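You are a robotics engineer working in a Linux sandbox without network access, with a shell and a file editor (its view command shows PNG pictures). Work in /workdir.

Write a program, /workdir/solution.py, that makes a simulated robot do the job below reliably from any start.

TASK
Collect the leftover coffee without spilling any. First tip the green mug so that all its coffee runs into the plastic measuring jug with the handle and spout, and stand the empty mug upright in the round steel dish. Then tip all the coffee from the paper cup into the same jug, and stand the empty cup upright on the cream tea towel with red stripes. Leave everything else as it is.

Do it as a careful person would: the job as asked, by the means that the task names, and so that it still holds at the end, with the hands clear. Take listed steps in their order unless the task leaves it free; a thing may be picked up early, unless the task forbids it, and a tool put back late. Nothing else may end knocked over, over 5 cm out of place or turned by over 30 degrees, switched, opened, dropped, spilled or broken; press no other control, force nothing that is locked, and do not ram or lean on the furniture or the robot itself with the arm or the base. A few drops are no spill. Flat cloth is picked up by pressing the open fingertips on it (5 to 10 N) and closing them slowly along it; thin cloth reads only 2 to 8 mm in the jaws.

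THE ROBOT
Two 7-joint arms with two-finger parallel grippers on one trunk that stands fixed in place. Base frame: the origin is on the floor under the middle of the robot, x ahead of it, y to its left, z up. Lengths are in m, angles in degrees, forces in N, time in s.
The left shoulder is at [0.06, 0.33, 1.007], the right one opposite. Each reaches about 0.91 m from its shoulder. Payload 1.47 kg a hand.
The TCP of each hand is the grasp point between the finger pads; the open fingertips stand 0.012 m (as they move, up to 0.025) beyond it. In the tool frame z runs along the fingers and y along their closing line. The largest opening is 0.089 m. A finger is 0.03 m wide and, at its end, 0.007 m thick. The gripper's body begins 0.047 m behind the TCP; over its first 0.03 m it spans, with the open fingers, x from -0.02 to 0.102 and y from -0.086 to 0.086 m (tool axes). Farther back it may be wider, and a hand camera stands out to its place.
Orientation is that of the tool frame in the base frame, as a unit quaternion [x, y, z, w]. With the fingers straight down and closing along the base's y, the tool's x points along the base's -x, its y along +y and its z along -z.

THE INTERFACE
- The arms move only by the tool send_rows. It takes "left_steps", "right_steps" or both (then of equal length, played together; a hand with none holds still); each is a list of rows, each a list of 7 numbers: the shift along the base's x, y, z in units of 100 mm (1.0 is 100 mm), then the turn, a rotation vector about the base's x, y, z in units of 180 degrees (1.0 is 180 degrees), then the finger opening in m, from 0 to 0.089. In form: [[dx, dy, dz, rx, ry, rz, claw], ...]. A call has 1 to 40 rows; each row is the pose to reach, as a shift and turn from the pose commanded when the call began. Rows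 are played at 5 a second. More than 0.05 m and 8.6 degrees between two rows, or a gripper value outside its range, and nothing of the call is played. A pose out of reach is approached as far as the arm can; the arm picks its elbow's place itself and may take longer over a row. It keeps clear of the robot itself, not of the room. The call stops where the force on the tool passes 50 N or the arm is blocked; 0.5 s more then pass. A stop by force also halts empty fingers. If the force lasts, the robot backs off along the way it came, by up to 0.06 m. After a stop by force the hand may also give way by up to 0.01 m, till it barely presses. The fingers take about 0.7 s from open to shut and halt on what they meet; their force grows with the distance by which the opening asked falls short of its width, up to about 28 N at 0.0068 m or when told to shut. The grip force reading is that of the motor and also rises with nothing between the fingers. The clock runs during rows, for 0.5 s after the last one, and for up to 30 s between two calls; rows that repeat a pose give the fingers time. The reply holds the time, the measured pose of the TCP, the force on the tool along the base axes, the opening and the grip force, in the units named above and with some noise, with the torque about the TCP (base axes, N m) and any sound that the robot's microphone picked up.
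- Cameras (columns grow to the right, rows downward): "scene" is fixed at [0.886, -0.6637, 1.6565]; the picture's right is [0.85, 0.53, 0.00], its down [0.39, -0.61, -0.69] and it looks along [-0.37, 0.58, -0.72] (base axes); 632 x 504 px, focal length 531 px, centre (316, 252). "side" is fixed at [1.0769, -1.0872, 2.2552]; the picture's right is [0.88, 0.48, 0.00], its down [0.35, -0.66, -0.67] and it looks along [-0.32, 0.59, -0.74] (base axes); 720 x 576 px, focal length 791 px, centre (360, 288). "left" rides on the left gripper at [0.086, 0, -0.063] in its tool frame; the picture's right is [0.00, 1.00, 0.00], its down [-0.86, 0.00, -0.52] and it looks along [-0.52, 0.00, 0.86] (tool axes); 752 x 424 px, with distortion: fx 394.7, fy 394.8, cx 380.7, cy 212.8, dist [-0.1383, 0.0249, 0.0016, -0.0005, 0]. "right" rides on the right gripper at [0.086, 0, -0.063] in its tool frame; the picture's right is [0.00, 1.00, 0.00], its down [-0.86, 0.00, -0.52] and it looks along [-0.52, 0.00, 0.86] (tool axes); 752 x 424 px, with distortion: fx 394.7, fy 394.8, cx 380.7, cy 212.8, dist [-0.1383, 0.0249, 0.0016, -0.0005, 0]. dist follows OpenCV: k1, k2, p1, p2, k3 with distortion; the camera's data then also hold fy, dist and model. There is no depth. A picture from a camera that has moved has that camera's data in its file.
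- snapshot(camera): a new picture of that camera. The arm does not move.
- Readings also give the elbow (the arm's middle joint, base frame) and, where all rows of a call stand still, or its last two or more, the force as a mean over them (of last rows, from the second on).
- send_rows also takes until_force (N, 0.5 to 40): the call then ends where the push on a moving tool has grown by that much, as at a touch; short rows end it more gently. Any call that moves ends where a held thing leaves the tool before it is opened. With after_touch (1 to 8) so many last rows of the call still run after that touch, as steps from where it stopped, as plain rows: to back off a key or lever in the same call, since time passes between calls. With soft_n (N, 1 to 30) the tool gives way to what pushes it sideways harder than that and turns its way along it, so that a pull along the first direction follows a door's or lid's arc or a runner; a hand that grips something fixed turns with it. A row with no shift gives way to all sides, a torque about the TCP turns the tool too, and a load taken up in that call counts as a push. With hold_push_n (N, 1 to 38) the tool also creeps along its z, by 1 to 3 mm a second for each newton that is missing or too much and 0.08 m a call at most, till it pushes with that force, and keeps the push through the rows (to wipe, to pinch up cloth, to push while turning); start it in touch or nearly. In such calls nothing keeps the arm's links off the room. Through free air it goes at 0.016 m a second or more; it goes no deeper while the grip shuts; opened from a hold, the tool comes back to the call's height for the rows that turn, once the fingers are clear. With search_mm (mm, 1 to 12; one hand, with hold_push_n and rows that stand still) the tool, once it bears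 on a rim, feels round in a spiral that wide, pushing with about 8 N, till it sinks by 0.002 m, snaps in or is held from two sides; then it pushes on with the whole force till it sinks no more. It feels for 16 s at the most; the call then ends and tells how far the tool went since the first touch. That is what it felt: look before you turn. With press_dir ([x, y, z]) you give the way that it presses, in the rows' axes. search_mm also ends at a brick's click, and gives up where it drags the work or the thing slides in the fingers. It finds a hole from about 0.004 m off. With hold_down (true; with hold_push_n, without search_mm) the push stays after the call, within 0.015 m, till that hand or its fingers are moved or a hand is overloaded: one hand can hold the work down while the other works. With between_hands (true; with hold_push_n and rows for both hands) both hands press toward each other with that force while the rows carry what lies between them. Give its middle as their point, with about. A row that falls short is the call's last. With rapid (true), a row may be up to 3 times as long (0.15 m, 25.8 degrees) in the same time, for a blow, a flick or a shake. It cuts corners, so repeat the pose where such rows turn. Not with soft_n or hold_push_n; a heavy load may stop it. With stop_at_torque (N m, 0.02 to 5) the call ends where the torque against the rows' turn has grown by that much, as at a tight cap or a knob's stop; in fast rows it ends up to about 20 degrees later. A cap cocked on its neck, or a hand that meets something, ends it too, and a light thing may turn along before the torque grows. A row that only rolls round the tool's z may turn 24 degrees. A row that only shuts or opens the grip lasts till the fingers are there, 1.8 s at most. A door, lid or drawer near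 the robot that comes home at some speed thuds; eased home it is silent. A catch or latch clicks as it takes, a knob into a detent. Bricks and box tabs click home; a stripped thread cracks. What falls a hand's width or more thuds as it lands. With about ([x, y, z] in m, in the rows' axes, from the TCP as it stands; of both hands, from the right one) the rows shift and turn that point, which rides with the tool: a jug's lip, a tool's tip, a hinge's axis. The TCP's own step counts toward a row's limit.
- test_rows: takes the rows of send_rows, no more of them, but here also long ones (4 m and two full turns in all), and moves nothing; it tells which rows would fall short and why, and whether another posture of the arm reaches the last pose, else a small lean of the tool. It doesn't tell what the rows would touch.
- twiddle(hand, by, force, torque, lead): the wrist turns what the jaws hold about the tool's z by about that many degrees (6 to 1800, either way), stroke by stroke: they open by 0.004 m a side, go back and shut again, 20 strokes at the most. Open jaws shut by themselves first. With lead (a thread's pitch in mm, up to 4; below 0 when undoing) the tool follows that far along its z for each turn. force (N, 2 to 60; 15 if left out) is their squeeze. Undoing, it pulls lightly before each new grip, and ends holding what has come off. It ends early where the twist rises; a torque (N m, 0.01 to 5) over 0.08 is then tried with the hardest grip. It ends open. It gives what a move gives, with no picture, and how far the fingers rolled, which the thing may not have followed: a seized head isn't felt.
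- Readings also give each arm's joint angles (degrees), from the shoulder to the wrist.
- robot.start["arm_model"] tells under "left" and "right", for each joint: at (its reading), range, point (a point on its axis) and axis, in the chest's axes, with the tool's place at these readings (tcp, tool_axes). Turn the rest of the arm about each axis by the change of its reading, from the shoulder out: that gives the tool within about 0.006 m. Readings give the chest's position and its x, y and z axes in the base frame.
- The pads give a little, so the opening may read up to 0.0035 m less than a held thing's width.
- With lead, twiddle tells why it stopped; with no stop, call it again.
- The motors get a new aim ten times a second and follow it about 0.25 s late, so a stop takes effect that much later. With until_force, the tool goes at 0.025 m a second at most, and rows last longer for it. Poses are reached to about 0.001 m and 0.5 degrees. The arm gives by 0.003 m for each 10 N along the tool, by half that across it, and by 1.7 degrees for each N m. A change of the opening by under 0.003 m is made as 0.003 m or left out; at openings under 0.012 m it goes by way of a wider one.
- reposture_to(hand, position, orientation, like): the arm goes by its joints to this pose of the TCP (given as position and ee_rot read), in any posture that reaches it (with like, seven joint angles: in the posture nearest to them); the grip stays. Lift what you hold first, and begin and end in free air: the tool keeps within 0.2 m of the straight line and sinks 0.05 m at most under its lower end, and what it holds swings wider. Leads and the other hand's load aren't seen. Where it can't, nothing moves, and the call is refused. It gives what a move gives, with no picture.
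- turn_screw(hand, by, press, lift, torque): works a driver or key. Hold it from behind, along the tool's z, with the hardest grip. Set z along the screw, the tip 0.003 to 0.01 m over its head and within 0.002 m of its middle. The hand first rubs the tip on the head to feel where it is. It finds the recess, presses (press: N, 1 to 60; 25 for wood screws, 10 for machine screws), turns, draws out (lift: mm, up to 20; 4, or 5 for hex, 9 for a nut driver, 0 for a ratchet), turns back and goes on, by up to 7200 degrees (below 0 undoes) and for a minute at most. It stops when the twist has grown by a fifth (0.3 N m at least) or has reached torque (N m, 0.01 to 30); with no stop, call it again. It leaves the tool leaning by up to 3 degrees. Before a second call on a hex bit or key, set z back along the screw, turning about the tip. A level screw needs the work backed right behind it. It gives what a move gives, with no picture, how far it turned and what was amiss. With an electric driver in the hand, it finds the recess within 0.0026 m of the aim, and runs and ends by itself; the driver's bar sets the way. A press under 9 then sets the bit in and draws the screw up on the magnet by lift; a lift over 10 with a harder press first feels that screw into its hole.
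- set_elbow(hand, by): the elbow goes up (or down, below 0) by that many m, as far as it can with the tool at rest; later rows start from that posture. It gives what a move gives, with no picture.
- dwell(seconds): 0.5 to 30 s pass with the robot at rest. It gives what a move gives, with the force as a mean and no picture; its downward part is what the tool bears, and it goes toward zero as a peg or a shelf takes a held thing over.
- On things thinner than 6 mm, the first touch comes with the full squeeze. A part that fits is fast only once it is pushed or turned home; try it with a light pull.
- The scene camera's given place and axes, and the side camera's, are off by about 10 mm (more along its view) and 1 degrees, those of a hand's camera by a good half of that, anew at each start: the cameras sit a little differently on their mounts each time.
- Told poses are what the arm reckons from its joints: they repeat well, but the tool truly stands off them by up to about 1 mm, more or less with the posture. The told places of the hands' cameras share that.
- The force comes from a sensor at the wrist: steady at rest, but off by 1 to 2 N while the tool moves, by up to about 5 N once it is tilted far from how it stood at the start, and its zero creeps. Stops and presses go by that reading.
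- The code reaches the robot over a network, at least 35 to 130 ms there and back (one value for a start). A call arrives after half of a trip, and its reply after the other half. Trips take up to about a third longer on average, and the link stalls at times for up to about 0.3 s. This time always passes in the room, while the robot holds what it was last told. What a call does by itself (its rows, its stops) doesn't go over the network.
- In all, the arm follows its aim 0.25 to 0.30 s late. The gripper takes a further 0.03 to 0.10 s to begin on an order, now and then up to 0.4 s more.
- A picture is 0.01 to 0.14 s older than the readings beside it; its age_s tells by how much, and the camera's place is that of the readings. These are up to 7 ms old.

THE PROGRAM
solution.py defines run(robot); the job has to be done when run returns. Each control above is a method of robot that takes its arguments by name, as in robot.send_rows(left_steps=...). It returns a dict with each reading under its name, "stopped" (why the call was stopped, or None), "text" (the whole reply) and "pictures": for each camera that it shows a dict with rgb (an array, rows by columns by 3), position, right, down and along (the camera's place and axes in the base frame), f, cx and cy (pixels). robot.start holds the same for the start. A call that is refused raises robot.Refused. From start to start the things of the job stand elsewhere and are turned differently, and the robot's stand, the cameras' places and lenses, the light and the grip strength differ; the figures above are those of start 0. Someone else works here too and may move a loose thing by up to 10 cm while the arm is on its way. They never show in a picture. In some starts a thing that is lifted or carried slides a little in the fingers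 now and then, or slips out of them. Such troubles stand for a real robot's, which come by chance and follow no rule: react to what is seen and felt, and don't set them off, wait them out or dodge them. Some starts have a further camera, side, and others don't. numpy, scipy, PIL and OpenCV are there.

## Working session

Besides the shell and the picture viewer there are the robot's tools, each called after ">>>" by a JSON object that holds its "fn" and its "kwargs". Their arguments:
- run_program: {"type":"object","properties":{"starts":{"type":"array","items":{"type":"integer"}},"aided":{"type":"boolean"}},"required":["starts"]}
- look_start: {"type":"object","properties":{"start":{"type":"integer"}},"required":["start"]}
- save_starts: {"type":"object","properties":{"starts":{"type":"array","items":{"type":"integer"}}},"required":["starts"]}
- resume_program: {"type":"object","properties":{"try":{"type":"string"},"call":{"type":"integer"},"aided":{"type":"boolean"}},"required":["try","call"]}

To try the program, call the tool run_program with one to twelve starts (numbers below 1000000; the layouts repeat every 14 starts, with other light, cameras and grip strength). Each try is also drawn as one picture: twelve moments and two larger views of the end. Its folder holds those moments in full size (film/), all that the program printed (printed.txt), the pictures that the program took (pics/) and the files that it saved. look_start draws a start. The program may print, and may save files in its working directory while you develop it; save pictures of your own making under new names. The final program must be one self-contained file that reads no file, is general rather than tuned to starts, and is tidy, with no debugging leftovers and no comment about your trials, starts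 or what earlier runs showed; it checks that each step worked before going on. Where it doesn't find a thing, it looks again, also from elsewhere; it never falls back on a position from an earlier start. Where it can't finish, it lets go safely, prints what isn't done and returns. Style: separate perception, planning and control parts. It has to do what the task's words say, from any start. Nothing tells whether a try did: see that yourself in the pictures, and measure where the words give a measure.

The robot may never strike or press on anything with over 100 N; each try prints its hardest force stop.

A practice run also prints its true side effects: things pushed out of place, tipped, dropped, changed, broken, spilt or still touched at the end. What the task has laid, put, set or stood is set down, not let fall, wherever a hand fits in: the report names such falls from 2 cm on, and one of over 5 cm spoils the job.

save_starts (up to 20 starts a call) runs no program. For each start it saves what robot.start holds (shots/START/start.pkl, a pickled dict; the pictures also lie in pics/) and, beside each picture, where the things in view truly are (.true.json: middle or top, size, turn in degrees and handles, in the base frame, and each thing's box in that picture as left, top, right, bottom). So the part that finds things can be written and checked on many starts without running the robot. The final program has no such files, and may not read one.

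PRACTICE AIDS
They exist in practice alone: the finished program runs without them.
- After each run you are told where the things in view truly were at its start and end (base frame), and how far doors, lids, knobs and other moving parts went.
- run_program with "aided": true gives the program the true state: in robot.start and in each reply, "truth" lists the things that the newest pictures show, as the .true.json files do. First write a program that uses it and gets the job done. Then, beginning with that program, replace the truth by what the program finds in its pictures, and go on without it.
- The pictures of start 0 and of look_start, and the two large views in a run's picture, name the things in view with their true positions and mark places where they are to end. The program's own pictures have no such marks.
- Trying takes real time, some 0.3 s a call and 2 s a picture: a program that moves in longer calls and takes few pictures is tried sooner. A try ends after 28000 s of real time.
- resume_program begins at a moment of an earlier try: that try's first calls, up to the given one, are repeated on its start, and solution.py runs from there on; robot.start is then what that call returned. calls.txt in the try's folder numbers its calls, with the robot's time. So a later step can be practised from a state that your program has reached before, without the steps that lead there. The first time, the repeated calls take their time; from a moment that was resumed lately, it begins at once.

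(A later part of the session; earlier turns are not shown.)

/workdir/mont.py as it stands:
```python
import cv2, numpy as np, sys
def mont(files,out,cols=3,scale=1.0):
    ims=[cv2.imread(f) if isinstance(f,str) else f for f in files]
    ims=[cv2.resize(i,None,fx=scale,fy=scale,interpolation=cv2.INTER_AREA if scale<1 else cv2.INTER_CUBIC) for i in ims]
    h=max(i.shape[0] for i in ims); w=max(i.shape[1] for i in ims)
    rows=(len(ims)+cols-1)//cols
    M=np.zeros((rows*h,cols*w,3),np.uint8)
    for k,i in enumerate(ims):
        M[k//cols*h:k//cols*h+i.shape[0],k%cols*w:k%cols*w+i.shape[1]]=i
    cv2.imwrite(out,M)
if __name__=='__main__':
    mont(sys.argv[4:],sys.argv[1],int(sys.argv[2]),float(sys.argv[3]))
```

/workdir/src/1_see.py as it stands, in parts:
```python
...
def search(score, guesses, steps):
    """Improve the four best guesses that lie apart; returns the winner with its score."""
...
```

>>> {"fn": "run_program", "kwargs": {"starts": [3011,3012,3013,3014,3015,3016,3017]}}

```text
start 3011: the program ran to its end; ended at 244 s after 176 calls; force stops 0; side effects: none; picture: runs/012_start3011/film.png
truly, at the start (base frame, m): mug middle [0.504, 0.186, 0.807], turned 15.0 degrees; measuring jug middle [0.558, -0.139, 0.832], turned -88.0 degrees; parts dish top [0.472, 0.487, 0.774], turned 19.0 degrees; paper cup middle [0.494, -0.402, 0.816], turned -75.0 degrees; striped linen tea towel middle [0.841, 0.05, 0.761], its own corners [[0.631, 0.355, 0.761], [0.634, -0.245, 0.761], [1.056, -0.249, 0.761], [1.054, 0.351, 0.762]], 100% lying open
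truly, at the end (base frame, m): mug middle [0.474, 0.495, 0.821], turned 93.0 degrees; measuring jug middle [0.558, -0.139, 0.832], turned -88.0 degrees; parts dish top [0.472, 0.487, 0.774], turned 19.0 degrees; paper cup middle [0.768, -0.074, 0.817], turned -50.0 degrees; striped linen tea towel middle [0.841, 0.05, 0.761], its own corners [[0.631, 0.355, 0.761], [0.634, -0.245, 0.761], [1.056, -0.249, 0.761], [1.054, 0.351, 0.762]], 100% lying open; white slider pen middle [0.74, -0.346, 0.769], turned -92.0 degrees; blue slider pen middle [0.766, -0.35, 0.769], turned -87.0 degrees; steel carabiner middle [0.669, -0.329, 0.767], turned -82.0 degrees; orange slider pen middle [0.713, -0.352, 0.769], turned -86.0 degrees; carabiner gate middle [0.656, -0.33, 0.767], turned to -0.0 degrees (shut 0.0, open 32.0); turntable key middle [0.816, -0.368, 0.777], slid to -0.0 (shut 0.0, open 0.002); capsule cap middle [0.67, -0.397, 0.802], turned -90.0 degrees; felt tray middle [0.715, -0.382, 0.768], turned -90.0 degrees; turntable platter middle [0.898, -0.368, 0.792], turned to -0.0 degrees (shut 0.0, open 360.0); pill capsule middle [0.67, -0.397, 0.782], turned -90.0 degrees; display turntable middle [0.887, -0.368, 0.774], turned -90.0 degrees
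truly, parts that move: tare key slides from 0 (shut) to 2 (open) mm: -0 at the start, -0 to -0 on the way, -0 at the end; scale power key slides from 0 (shut) to 2 (open) mm: -0 at the start, -0 to -0 on the way, -0 at the end; gauge zero key slides from 0 (shut) to 2 (open) mm: -0 at the start, -0 to -0 on the way, -0 at the end; gauge power key slides from 0 (shut) to 2 (open) mm: -0 at the start, -0 to -0 on the way, -0 at the end; fob light button slides from 0 (shut) to 2 (open) mm: -0 at the start, -0 to -0 on the way, -0 at the end; carabiner gate turns from 0 (shut) to 32 (open) degrees: -0 at the start, -0 to -0 on the way, -0 at the end; orange pen thumb slider slides from 0 (shut) to 8 (open) mm: 0 at the start, 0 to 0 on the way, 0 at the end; white pen thumb slider slides from 0 (shut) to 8 (open) mm: 0 at the start, 0 to 0 on the way, 0 at the end
Done.

start 3012: the program ran to its end; ended at 238 s after 175 calls; force stops 0; side effects: none; picture: runs/012_start3012/film.png
truly, at the start (base frame, m): mug middle [0.437, 0.153, 0.807], turned -76.0 degrees; measuring jug middle [0.467, -0.048, 0.832], turned -135.0 degrees; parts dish top [0.486, 0.4, 0.774], turned -102.0 degrees; paper cup middle [0.419, -0.384, 0.816], turned 62.0 degrees; striped linen tea towel middle [0.791, 0.05, 0.761], its own corners [[0.581, 0.355, 0.761], [0.584, -0.245, 0.761], [1.007, -0.248, 0.761], [1.003, 0.351, 0.762]], 100% lying open
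truly, at the end (base frame, m): mug middle [0.495, 0.392, 0.821], turned -26.0 degrees; measuring jug middle [0.467, -0.048, 0.832], turned -135.0 degrees; parts dish top [0.486, 0.4, 0.774], turned -102.0 degrees; paper cup middle [0.777, 0.057, 0.817], turned 24.0 degrees; striped linen tea towel middle [0.791, 0.05, 0.761], its own corners [[0.581, 0.355, 0.761], [0.584, -0.245, 0.761], [1.007, -0.248, 0.761], [1.003, 0.351, 0.762]], 100% lying open; steel parts dish middle [0.486, 0.4, 0.781], turned -102.0 degrees; tare key middle [0.626, 0.416, 0.777], slid to -0.0 (shut 0.0, open 0.002); scale power key middle [0.63, 0.484, 0.777], slid to -0.0 (shut 0.0, open 0.002); show case lid middle [1.077, -0.02, 0.79], turned to -0.0 degrees (shut 0.0, open 100.0); pocket scale middle [0.672, 0.448, 0.769], turned -93.0 degrees; blue slider pen middle [0.716, -0.35, 0.769], turned -87.0 degrees; white slider pen middle [0.69, -0.346, 0.769], turned -92.0 degrees; show case middle [1.078, -0.02, 0.773], turned -90.0 degrees; blue pen thumb slider middle [0.716, -0.36, 0.776], slid to 0.0 (shut 0.0, open 0.008); white pen thumb slider middle [0.69, -0.356, 0.776], slid to 0.0 (shut 0.0, open 0.008); steel carabiner middle [0.619, -0.329, 0.767], turned -82.0 degrees
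truly, parts that move: tare key slides from 0 (shut) to 2 (open) mm: -0 at the start, -0 to -0 on the way, -0 at the end; scale power key slides from 0 (shut) to 2 (open) mm: -0 at the start, -0 to -0 on the way, -0 at the end; gauge zero key slides from 0 (shut) to 2 (open) mm: -0 at the start, -0 to -0 on the way, -0 at the end; gauge power key slides from 0 (shut) to 2 (open) mm: -0 at the start, -0 to -0 on the way, -0 at the end; contact arm turns from 0 (shut) to 78 (open) degrees: -0 at the start, -0 to -0 on the way, -0 at the end; lifting lever turns from 0 (shut) to 38 (open) degrees: -0 at the start, -0 to -0 on the way, -0 at the end; fob light button slides from 0 (shut) to 2 (open) mm: -0 at the start, -0 to -0 on the way, -0 at the end; carabiner gate turns from 0 (shut) to 32 (open) degrees: -0 at the start, -0 to -0 on the way, -0 at the end
Done.

start 3013: the program ran to its end; ended at 245 s after 176 calls; force stops 0; side effects: none; picture: runs/012_start3013/film.png
truly, at the start (base frame, m): mug middle [0.414, 0.223, 0.807], turned 82.0 degrees; measuring jug middle [0.509, -0.059, 0.832], turned 11.0 degrees; parts dish top [0.453, 0.541, 0.774], turned 60.0 degrees; paper cup middle [0.561, -0.473, 0.816], turned -67.0 degrees; striped linen tea towel middle [0.841, 0.05, 0.761], its own corners [[0.631, 0.355, 0.761], [0.634, -0.245, 0.761], [1.056, -0.249, 0.761], [1.054, 0.351, 0.762]], 100% lying open
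truly, at the end (base frame, m): mug middle [0.444, 0.547, 0.821], turned 147.0 degrees; measuring jug middle [0.509, -0.059, 0.832], turned 11.0 degrees; parts dish top [0.453, 0.541, 0.774], turned 60.0 degrees; paper cup middle [0.765, 0.052, 0.817], turned -23.0 degrees; striped linen tea towel middle [0.841, 0.05, 0.761], its own corners [[0.631, 0.355, 0.761], [0.634, -0.245, 0.761], [1.056, -0.249, 0.761], [1.054, 0.351, 0.762]], 100% lying open; tare key middle [0.676, 0.416, 0.777], slid to -0.0 (shut 0.0, open 0.002); steel carabiner middle [0.669, -0.329, 0.767], turned -82.0 degrees; white slider pen middle [0.74, -0.346, 0.769], turned -92.0 degrees; blue slider pen middle [0.766, -0.35, 0.769], turned -87.0 degrees; orange slider pen middle [0.713, -0.352, 0.769], turned -86.0 degrees; turntable key middle [0.816, -0.368, 0.777], slid to -0.0 (shut 0.0, open 0.002); steel parts dish middle [0.453, 0.541, 0.781], turned 60.0 degrees; scale power key middle [0.68, 0.484, 0.777], slid to -0.0 (shut 0.0, open 0.002); capsule cap middle [0.67, -0.397, 0.802], turned -90.0 degrees; pocket scale middle [0.722, 0.448, 0.769], turned -93.0 degrees; felt tray middle [0.715, -0.382, 0.768], turned -90.0 degrees
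truly, parts that move: tare key slides from 0 (shut) to 2 (open) mm: -0 at the start, -0 to -0 on the way, -0 at the end; scale power key slides from 0 (shut) to 2 (open) mm: -0 at the start, -0 to -0 on the way, -0 at the end; gauge zero key slides from 0 (shut) to 2 (open) mm: -0 at the start, -0 to -0 on the way, -0 at the end; gauge power key slides from 0 (shut) to 2 (open) mm: -0 at the start, -0 to -0 on the way, -0 at the end; fob light button slides from 0 (shut) to 2 (open) mm: -0 at the start, -0 to -0 on the way, -0 at the end; carabiner gate turns from 0 (shut) to 32 (open) degrees: -0 at the start, -0 to -0 on the way, -0 at the end; orange pen thumb slider slides from 0 (shut) to 8 (open) mm: 0 at the start, 0 to 0 on the way, 0 at the end; blue pen thumb slider slides from 0 (shut) to 8 (open) mm: 0 at the start, 0 to 0 on the way, 0 at the end
Done.

start 3014: the program ran to its end; ended at 248 s after 178 calls; force stops 0; side effects: none; picture: runs/012_start3014/film.png
truly, at the start (base frame, m): mug middle [0.479, 0.18, 0.807], turned 20.0 degrees; measuring jug middle [0.472, -0.034, 0.832], turned 99.0 degrees; parts dish top [0.471, 0.445, 0.774], turned 128.0 degrees; paper cup middle [0.521, -0.398, 0.816], turned 179.0 degrees; striped linen tea towel middle [0.841, 0.1, 0.761], its own corners [[0.631, 0.405, 0.761], [0.634, -0.195, 0.761], [1.056, -0.199, 0.761], [1.054, 0.401, 0.762]], 100% lying open
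truly, at the end (base frame, m): mug middle [0.47, 0.457, 0.821], turned 102.0 degrees; measuring jug middle [0.472, -0.034, 0.832], turned 99.0 degrees; parts dish top [0.471, 0.445, 0.774], turned 128.0 degrees; paper cup middle [0.827, 0.041, 0.817], turned 164.0 degrees; striped linen tea towel middle [0.841, 0.1, 0.761], its own corners [[0.631, 0.405, 0.761], [0.634, -0.195, 0.761], [1.056, -0.199, 0.761], [1.054, 0.401, 0.762]], 100% lying open; steel parts dish middle [0.471, 0.445, 0.781], turned 128.0 degrees; white slider pen middle [0.74, -0.296, 0.769], turned -92.0 degrees; blue slider pen middle [0.766, -0.3, 0.769], turned -87.0 degrees; white pen thumb slider middle [0.74, -0.306, 0.776], slid to 0.0 (shut 0.0, open 0.008); blue pen thumb slider middle [0.766, -0.31, 0.776], slid to 0.0 (shut 0.0, open 0.008); steel carabiner middle [0.669, -0.279, 0.767], turned -82.0 degrees; orange slider pen middle [0.713, -0.302, 0.769], turned -86.0 degrees; turntable key middle [0.816, -0.318, 0.777], slid to -0.0 (shut 0.0, open 0.002); carabiner gate middle [0.656, -0.28, 0.767], turned to -0.0 degrees (shut 0.0, open 32.0); orange pen thumb slider middle [0.714, -0.312, 0.776], slid to 0.0 (shut 0.0, open 0.008); turntable platter middle [0.898, -0.318, 0.792], turned to -0.0 degrees (shut 0.0, open 360.0)
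truly, parts that move: tare key slides from 0 (shut) to 2 (open) mm: -0 at the start, -0 to -0 on the way, -0 at the end; scale power key slides from 0 (shut) to 2 (open) mm: -0 at the start, -0 to -0 on the way, -0 at the end; gauge zero key slides from 0 (shut) to 2 (open) mm: -0 at the start, -0 to -0 on the way, -0 at the end; fob light button slides from 0 (shut) to 2 (open) mm: -0 at the start, -0 to -0 on the way, -0 at the end; carabiner gate turns from 0 (shut) to 32 (open) degrees: -0 at the start, -0 to -0 on the way, -0 at the end; orange pen thumb slider slides from 0 (shut) to 8 (open) mm: 0 at the start, 0 to 0 on the way, 0 at the end; white pen thumb slider slides from 0 (shut) to 8 (open) mm: 0 at the start, 0 to 0 on the way, 0 at the end; blue pen thumb slider slides from 0 (shut) to 8 (open) mm: 0 at the start, 0 to 0 on the way, 0 at the end
Done.

start 3015: the program ran to its end; ended at 252 s after 176 calls; force stops 0; side effects: none; picture: runs/012_start3015/film.png
truly, at the start (base frame, m): mug middle [0.451, 0.189, 0.807], turned 166.0 degrees; measuring jug middle [0.467, 0.033, 0.832], turned -90.0 degrees; parts dish top [0.493, 0.461, 0.774], turned -82.0 degrees; paper cup middle [0.523, -0.428, 0.816], turned 100.0 degrees; striped linen tea towel middle [0.841, 0.05, 0.761], its own corners [[0.631, 0.355, 0.761], [0.634, -0.245, 0.761], [1.056, -0.249, 0.761], [1.054, 0.351, 0.762]], 100% lying open
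truly, at the end (base frame, m): mug middle [0.481, 0.451, 0.821], turned -156.0 degrees; measuring jug middle [0.467, 0.033, 0.832], turned -90.0 degrees; parts dish top [0.493, 0.461, 0.774], turned -82.0 degrees; paper cup middle [0.826, 0.057, 0.817], turned 84.0 degrees; striped linen tea towel middle [0.841, 0.05, 0.761], its own corners [[0.631, 0.355, 0.761], [0.634, -0.245, 0.761], [1.056, -0.249, 0.761], [1.054, 0.351, 0.762]], 100% lying open; steel parts dish middle [0.493, 0.461, 0.781], turned -82.0 degrees; tare key middle [0.676, 0.416, 0.777], slid to -0.0 (shut 0.0, open 0.002); scale power key middle [0.68, 0.484, 0.777], slid to -0.0 (shut 0.0, open 0.002); pocket scale middle [0.722, 0.448, 0.769], turned -93.0 degrees; white slider pen middle [0.74, -0.346, 0.769], turned -92.0 degrees; blue slider pen middle [0.766, -0.35, 0.769], turned -87.0 degrees; show case lid middle [1.127, -0.02, 0.79], turned to -0.0 degrees (shut 0.0, open 100.0); steel carabiner middle [0.669, -0.329, 0.767], turned -82.0 degrees; orange slider pen middle [0.713, -0.352, 0.769], turned -86.0 degrees; carabiner gate middle [0.656, -0.33, 0.767], turned to -0.0 degrees (shut 0.0, open 32.0); turntable key middle [0.816, -0.368, 0.777], slid to -0.0 (shut 0.0, open 0.002)
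truly, parts that move: tare key slides from 0 (shut) to 2 (open) mm: -0 at the start, -0 to -0 on the way, -0 at the end; scale power key slides from 0 (shut) to 2 (open) mm: -0 at the start, -0 to -0 on the way, -0 at the end; gauge zero key slides from 0 (shut) to 2 (open) mm: -0 at the start, -0 to -0 on the way, -0 at the end; gauge power key slides from 0 (shut) to 2 (open) mm: -0 at the start, -0 to -0 on the way, -0 at the end; fob light button slides from 0 (shut) to 2 (open) mm: -0 at the start, -0 to -0 on the way, -0 at the end; carabiner gate turns from 0 (shut) to 32 (open) degrees: -0 at the start, -0 to -0 on the way, -0 at the end; orange pen thumb slider slides from 0 (shut) to 8 (open) mm: 0 at the start, 0 to 0 on the way, 0 at the end; blue pen thumb slider slides from 0 (shut) to 8 (open) mm: 0 at the start, 0 to 0 on the way, 0 at the end
Done.

start 3016: the program ran to its end; ended at 255 s after 176 calls; force stops 0; side effects: none; picture: runs/012_start3016/film.png
truly, at the start (base frame, m): mug middle [0.537, 0.269, 0.807], turned 121.0 degrees; measuring jug middle [0.511, -0.112, 0.832], turned 130.0 degrees; parts dish top [0.527, 0.542, 0.774], turned 1.0 degrees; paper cup middle [0.497, -0.428, 0.816], turned -92.0 degrees; striped linen tea towel middle [0.841, 0.05, 0.761], its own corners [[0.631, 0.355, 0.761], [0.634, -0.245, 0.761], [1.057, -0.248, 0.761], [1.053, 0.351, 0.762]], 100% lying open
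truly, at the end (base frame, m): mug middle [0.517, 0.549, 0.821], turned 148.0 degrees; measuring jug middle [0.511, -0.112, 0.832], turned 130.0 degrees; parts dish top [0.527, 0.542, 0.774], turned 1.0 degrees; paper cup middle [0.774, -0.008, 0.817], turned -96.0 degrees; striped linen tea towel middle [0.841, 0.05, 0.761], its own corners [[0.631, 0.355, 0.761], [0.634, -0.245, 0.761], [1.057, -0.248, 0.761], [1.053, 0.351, 0.762]], 100% lying open; white slider pen middle [0.74, -0.346, 0.769], turned -92.0 degrees; blue slider pen middle [0.766, -0.35, 0.769], turned -87.0 degrees; steel carabiner middle [0.669, -0.329, 0.767], turned -82.0 degrees; white pen thumb slider middle [0.74, -0.356, 0.776], slid to 0.0 (shut 0.0, open 0.008); orange slider pen middle [0.713, -0.352, 0.769], turned -86.0 degrees; carabiner gate middle [0.656, -0.33, 0.767], turned to -0.0 degrees (shut 0.0, open 32.0); orange pen thumb slider middle [0.714, -0.362, 0.776], slid to 0.0 (shut 0.0, open 0.008); turntable key middle [0.816, -0.368, 0.777], slid to -0.0 (shut 0.0, open 0.002); capsule cap middle [0.67, -0.397, 0.802], turned -90.0 degrees; turntable platter middle [0.898, -0.368, 0.792], turned to -0.0 degrees (shut 0.0, open 360.0); felt tray middle [0.715, -0.382, 0.768], turned -90.0 degrees
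truly, parts that move: tare key slides from 0 (shut) to 2 (open) mm: -0 at the start, -0 to -0 on the way, -0 at the end; scale power key slides from 0 (shut) to 2 (open) mm: -0 at the start, -0 to -0 on the way, -0 at the end; gauge zero key slides from 0 (shut) to 2 (open) mm: -0 at the start, -0 to -0 on the way, -0 at the end; gauge power key slides from 0 (shut) to 2 (open) mm: -0 at the start, -0 to -0 on the way, -0 at the end; fob light button slides from 0 (shut) to 2 (open) mm: -0 at the start, -0 to -0 on the way, -0 at the end; carabiner gate turns from 0 (shut) to 32 (open) degrees: -0 at the start, -0 to -0 on the way, -0 at the end; orange pen thumb slider slides from 0 (shut) to 8 (open) mm: 0 at the start, 0 to 0 on the way, 0 at the end; white pen thumb slider slides from 0 (shut) to 8 (open) mm: 0 at the start, 0 to 0 on the way, 0 at the end
Done.

start 3017: the program ran to its end; ended at 246 s after 173 calls; force stops 0; side effects: none; picture: runs/012_start3017/film.png
truly, at the start (base frame, m): mug middle [0.383, 0.119, 0.807], turned 99.0 degrees; measuring jug middle [0.442, -0.144, 0.832], turned 3.0 degrees; parts dish top [0.429, 0.527, 0.774], turned 138.0 degrees; paper cup middle [0.497, -0.454, 0.816], turned 148.0 degrees; striped linen tea towel middle [0.791, 0.05, 0.761], its own corners [[0.581, 0.355, 0.761], [0.584, -0.245, 0.761], [1.007, -0.248, 0.761], [1.003, 0.351, 0.762]], 100% lying open
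truly, at the end (base frame, m): mug middle [0.424, 0.536, 0.821], turned 131.0 degrees; measuring jug middle [0.442, -0.144, 0.832], turned 3.0 degrees; parts dish top [0.429, 0.527, 0.774], turned 138.0 degrees; paper cup middle [0.721, 0.055, 0.817], turned 158.0 degrees; striped linen tea towel middle [0.791, 0.05, 0.761], its own corners [[0.581, 0.355, 0.761], [0.584, -0.245, 0.761], [1.007, -0.248, 0.761], [1.004, 0.351, 0.762]], 100% lying open; white slider pen middle [0.69, -0.346, 0.769], turned -92.0 degrees; blue slider pen middle [0.716, -0.35, 0.769], turned -87.0 degrees; steel carabiner middle [0.619, -0.329, 0.767], turned -82.0 degrees; white pen thumb slider middle [0.69, -0.356, 0.776], slid to 0.0 (shut 0.0, open 0.008); carabiner gate middle [0.606, -0.33, 0.767], turned to -0.0 degrees (shut 0.0, open 32.0); orange slider pen middle [0.663, -0.352, 0.769], turned -86.0 degrees; blue pen thumb slider middle [0.716, -0.36, 0.776], slid to 0.0 (shut 0.0, open 0.008); orange pen thumb slider middle [0.664, -0.362, 0.776], slid to 0.0 (shut 0.0, open 0.008); turntable key middle [0.766, -0.368, 0.777], slid to -0.0 (shut 0.0, open 0.002); show case lid middle [1.077, -0.02, 0.79], turned to -0.0 degrees (shut 0.0, open 100.0); turntable platter middle [0.848, -0.368, 0.792], turned to -0.0 degrees (shut 0.0, open 360.0)
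truly, parts that move: tare key slides from 0 (shut) to 2 (open) mm: -0 at the start, -0 to -0 on the way, -0 at the end; scale power key slides from 0 (shut) to 2 (open) mm: -0 at the start, -0 to -0 on the way, -0 at the end; gauge zero key slides from 0 (shut) to 2 (open) mm: -0 at the start, -0 to -0 on the way, -0 at the end; gauge power key slides from 0 (shut) to 2 (open) mm: -0 at the start, -0 to -0 on the way, -0 at the end; contact arm turns from 0 (shut) to 78 (open) degrees: -0 at the start, -0 to -0 on the way, -0 at the end; lifting lever turns from 0 (shut) to 38 (open) degrees: -0 at the start, -0 to -0 on the way, -0 at the end; fob light button slides from 0 (shut) to 2 (open) mm: -0 at the start, -0 to -0 on the way, -0 at the end; carabiner gate turns from 0 (shut) to 32 (open) degrees: -0 at the start, -0 to -0 on the way, -0 at the end
Done.
```

```bash
cd /workdir; sort -n /tmp/mem.txt | tail -1; cat > endcheck.py <<'E'
import sys,glob,json,cv2,numpy as np,re
from mont import mont
def crop(f,p,half=0.075,s=110):
    j=json.load(open(f[:-4]+'.json')); l=np.array([j['right'],j['down'],j['along']])@(np.array(p)-j['position'])
    u=l[:2]/l[2]*j['f']+[j['cx'],j['cy']]; r=half*j['f']/l[2]
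    return cv2.warpAffine(cv2.imread(f),np.array([[s/r,0,s-u[0]*s/r],[0,s/r,s-u[1]*s/r]]),(2*s,2*s),flags=cv2.INTER_CUBIC)
cols=[]
for d in sys.argv[1:]:
    calls=[l.split() for l in open(d+'/calls.txt') if l[0].isdigit()]
    dw=[int(c[0]) for c in calls if 'dwell' in c]; col=[]
    pics=sorted(glob.glob(d+'/pics/*.png')); num=lambda f:int(re.search(r'(\d+)_\w+\.png',f).group(1))
    for n,cam in zip((dw[0],dw[-1]),('left','right')):
        f=[f for f in pics if num(f)>n and f.endswith(cam+'.png')][0]; col.append(cv2.resize(cv2.imread(f)[:,164:588],(220,220),interpolation=cv2.INTER_AREA))
    im=cv2.imread([f for f in pics if f.endswith('left.png')][-1]); col.append(cv2.resize(im[:,164:588],(220,220),interpolation=cv2.INTER_AREA))
    im=cv2.imread([f for f in pics if f.endswith('right.png')][-1]); col.append(cv2.resize(im[:,164:588],(220,220),interpolation=cv2.INTER_AREA))
    cv2.putText(col[0],d.split('start')[1],(4,18),0,.6,(0,255,255),2); cols.append(np.vstack(col))
cv2.imwrite('v/end.png',np.hstack(cols))
E
python3 endcheck.py runs/012*; awk '$4!="snapshot"{printf "%s:%s:%s ",$1,$2,$4}' runs/011_start2011/calls.txt
```

```text
1823
1:5.6:reposture_to 2:9.1:reposture_to 7:11.1:reposture_to 8:13.1:reposture_to 17:20.4:reposture_to 18:27.5:reposture_to 23:36.7:send_rows 28:43.2:send_rows 33:47.9:send_rows 34:49.8:send_rows 39:56.7:send_rows 44:67.7:send_rows 49:71.6:send_rows 50:75.5:send_rows 55:81.9:send_rows 60:91.8:send_rows 61:96.3:dwell 66:105.7:send_rows 71:110.3:send_rows 72:119.1:send_rows 77:125.1:send_rows 82:128.9:send_rows 83:133.0:send_rows 88:137.0:send_rows 93:140.5:send_rows 98:147.2:send_rows 103:150.7:send_rows 104:151.8:send_rows 109:157.1:send_rows 114:160.8:send_rows 115:164.8:send_rows 120:169.4:send_rows 121:172.2:send_rows 122:174.7:send_rows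 127:185.8:reposture_to 128:196.6:reposture_to 133:207.6:send_rows 138:213.8:send_rows 143:218.2:send_rows 144:220.2:send_rows 149:227.0:send_rows 154:241.9:send_rows 159:249.0:send_rows 164:255.0:send_rows 169:263.7:send_rows 170:267.1:dwell 175:276.3:send_rows 180:287.4:send_rows 185:293.0:send_rows 190:296.6:send_rows 191:301.0:send_rows 196:305.1:send_rows 197:308.3:send_rows 198:311.6:send_rows 
```

View /workdir/v/end.png

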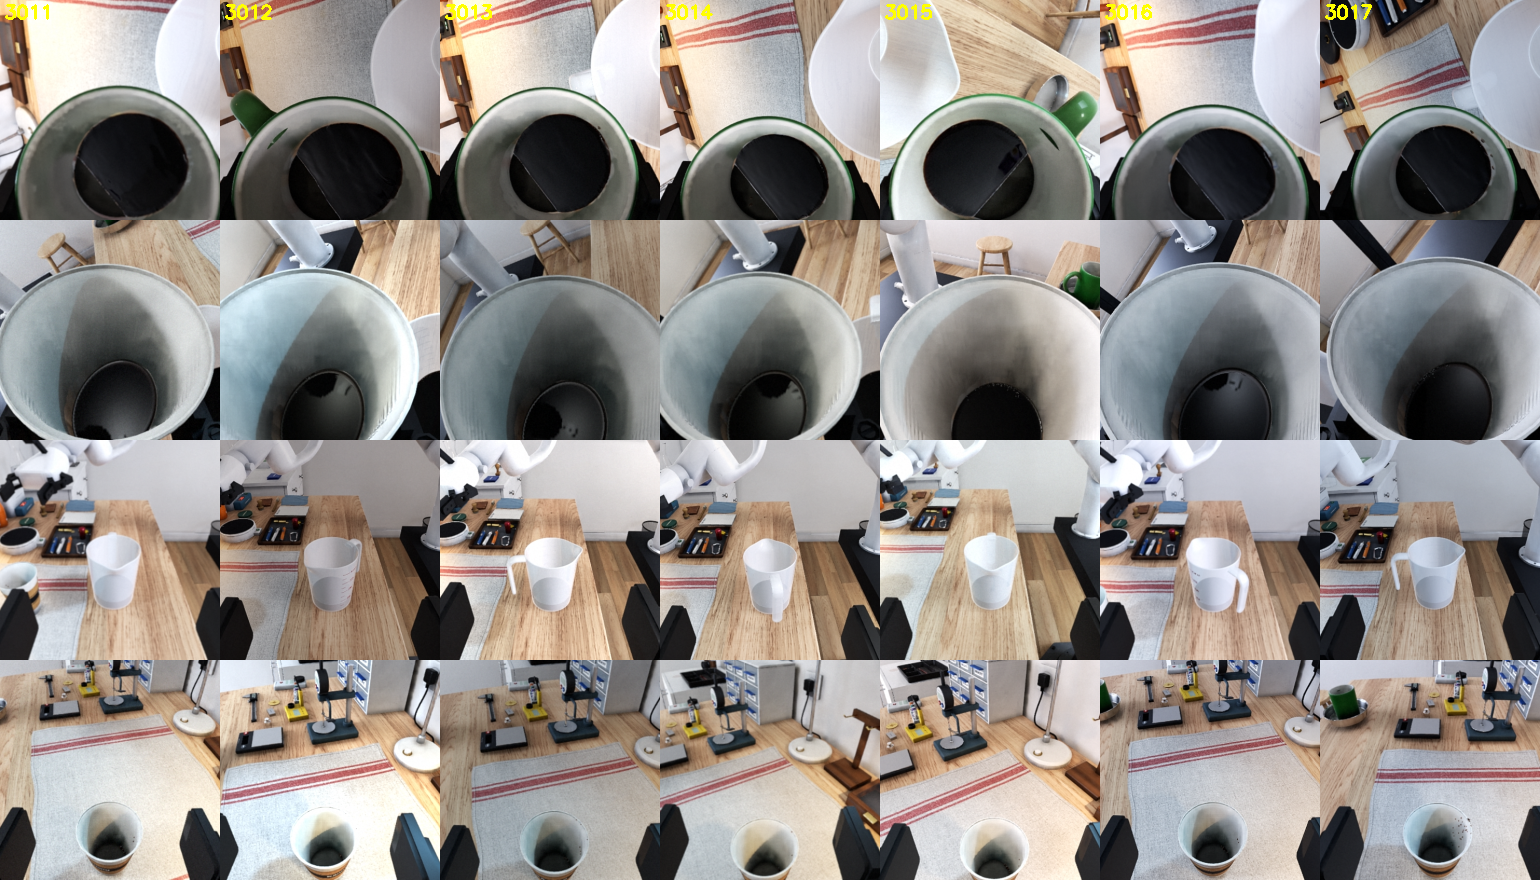

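```bash
cd /workdir && wc -l solution.py && md5sum solution.py && ls runs | tail -12 && ls runs/012* | head -40 && cat endcheck.py && free -m
```

```text
1479 solution.py
e3efeeb974390d63d2e56fbd32883b45  solution.py
011_start2007
011_start2008
011_start2009
011_start2010
011_start2011
012_start3011
012_start3012
012_start3013
012_start3014
012_start3015
012_start3016
012_start3017
runs/012_start3011:
calls.txt
film
film.png
pics
printed.txt
solution.py

runs/012_start3012:
calls.txt
film
film.png
pics
printed.txt
solution.py

runs/012_start3013:
calls.txt
film
film.png
pics
printed.txt
solution.py

runs/012_start3014:
calls.txt
film
film.png
pics
printed.txt
solution.py

runs/012_start3015:
calls.txt
film
film.png
pics
printed.txt
solution.py

import sys,glob,json,cv2,numpy as np,re
from mont import mont
def crop(f,p,half=0.075,s=110):
    j=json.load(open(f[:-4]+'.json')); l=np.array([j['right'],j['down'],j['along']])@(np.array(p)-j['position'])
    u=l[:2]/l[2]*j['f']+[j['cx'],j['cy']]; r=half*j['f']/l[2]
    return cv2.warpAffine(cv2.imread(f),np.array([[s/r,0,s-u[0]*s/r],[0,s/r,s-u[1]*s/r]]),(2*s,2*s),flags=cv2.INTER_CUBIC)
cols=[]
for d in sys.argv[1:]:
    calls=[l.split() for l in open(d+'/calls.txt') if l[0].isdigit()]
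    dw=[int(c[0]) for c in calls if 'dwell' in c]; col=[]
    pics=sorted(glob.glob(d+'/pics/*.png')); num=lambda f:int(re.search(r'(\d+)_\w+\.png',f).group(1))
    for n,cam in zip((dw[0],dw[-1]),('left','right')):
        f=[f for f in pics if num(f)>n and f.endswith(cam+'.png')][0]; col.append(cv2.resize(cv2.imread(f)[:,164:588],(220,220),interpolation=cv2.INTER_AREA))
    im=cv2.imread([f for f in pics if f.endswith('left.png')][-1]); col.append(cv2.resize(im[:,164:588],(220,220),interpolation=cv2.INTER_AREA))
    im=cv2.imread([f for f in pics if f.endswith('right.png')][-1]); col.append(cv2.resize(im[:,164:588],(220,220),interpolation=cv2.INTER_AREA))
    cv2.putText(col[0],d.split('start')[1],(4,18),0,.6,(0,255,255),2); cols.append(np.vstack(col))
cv2.imwrite('v/end.png',np.hstack(cols))
               total        used        free      shared  buff/cache   available
Mem:            3984         368        3293          13         553        3616
Swap:              0           0           0
```

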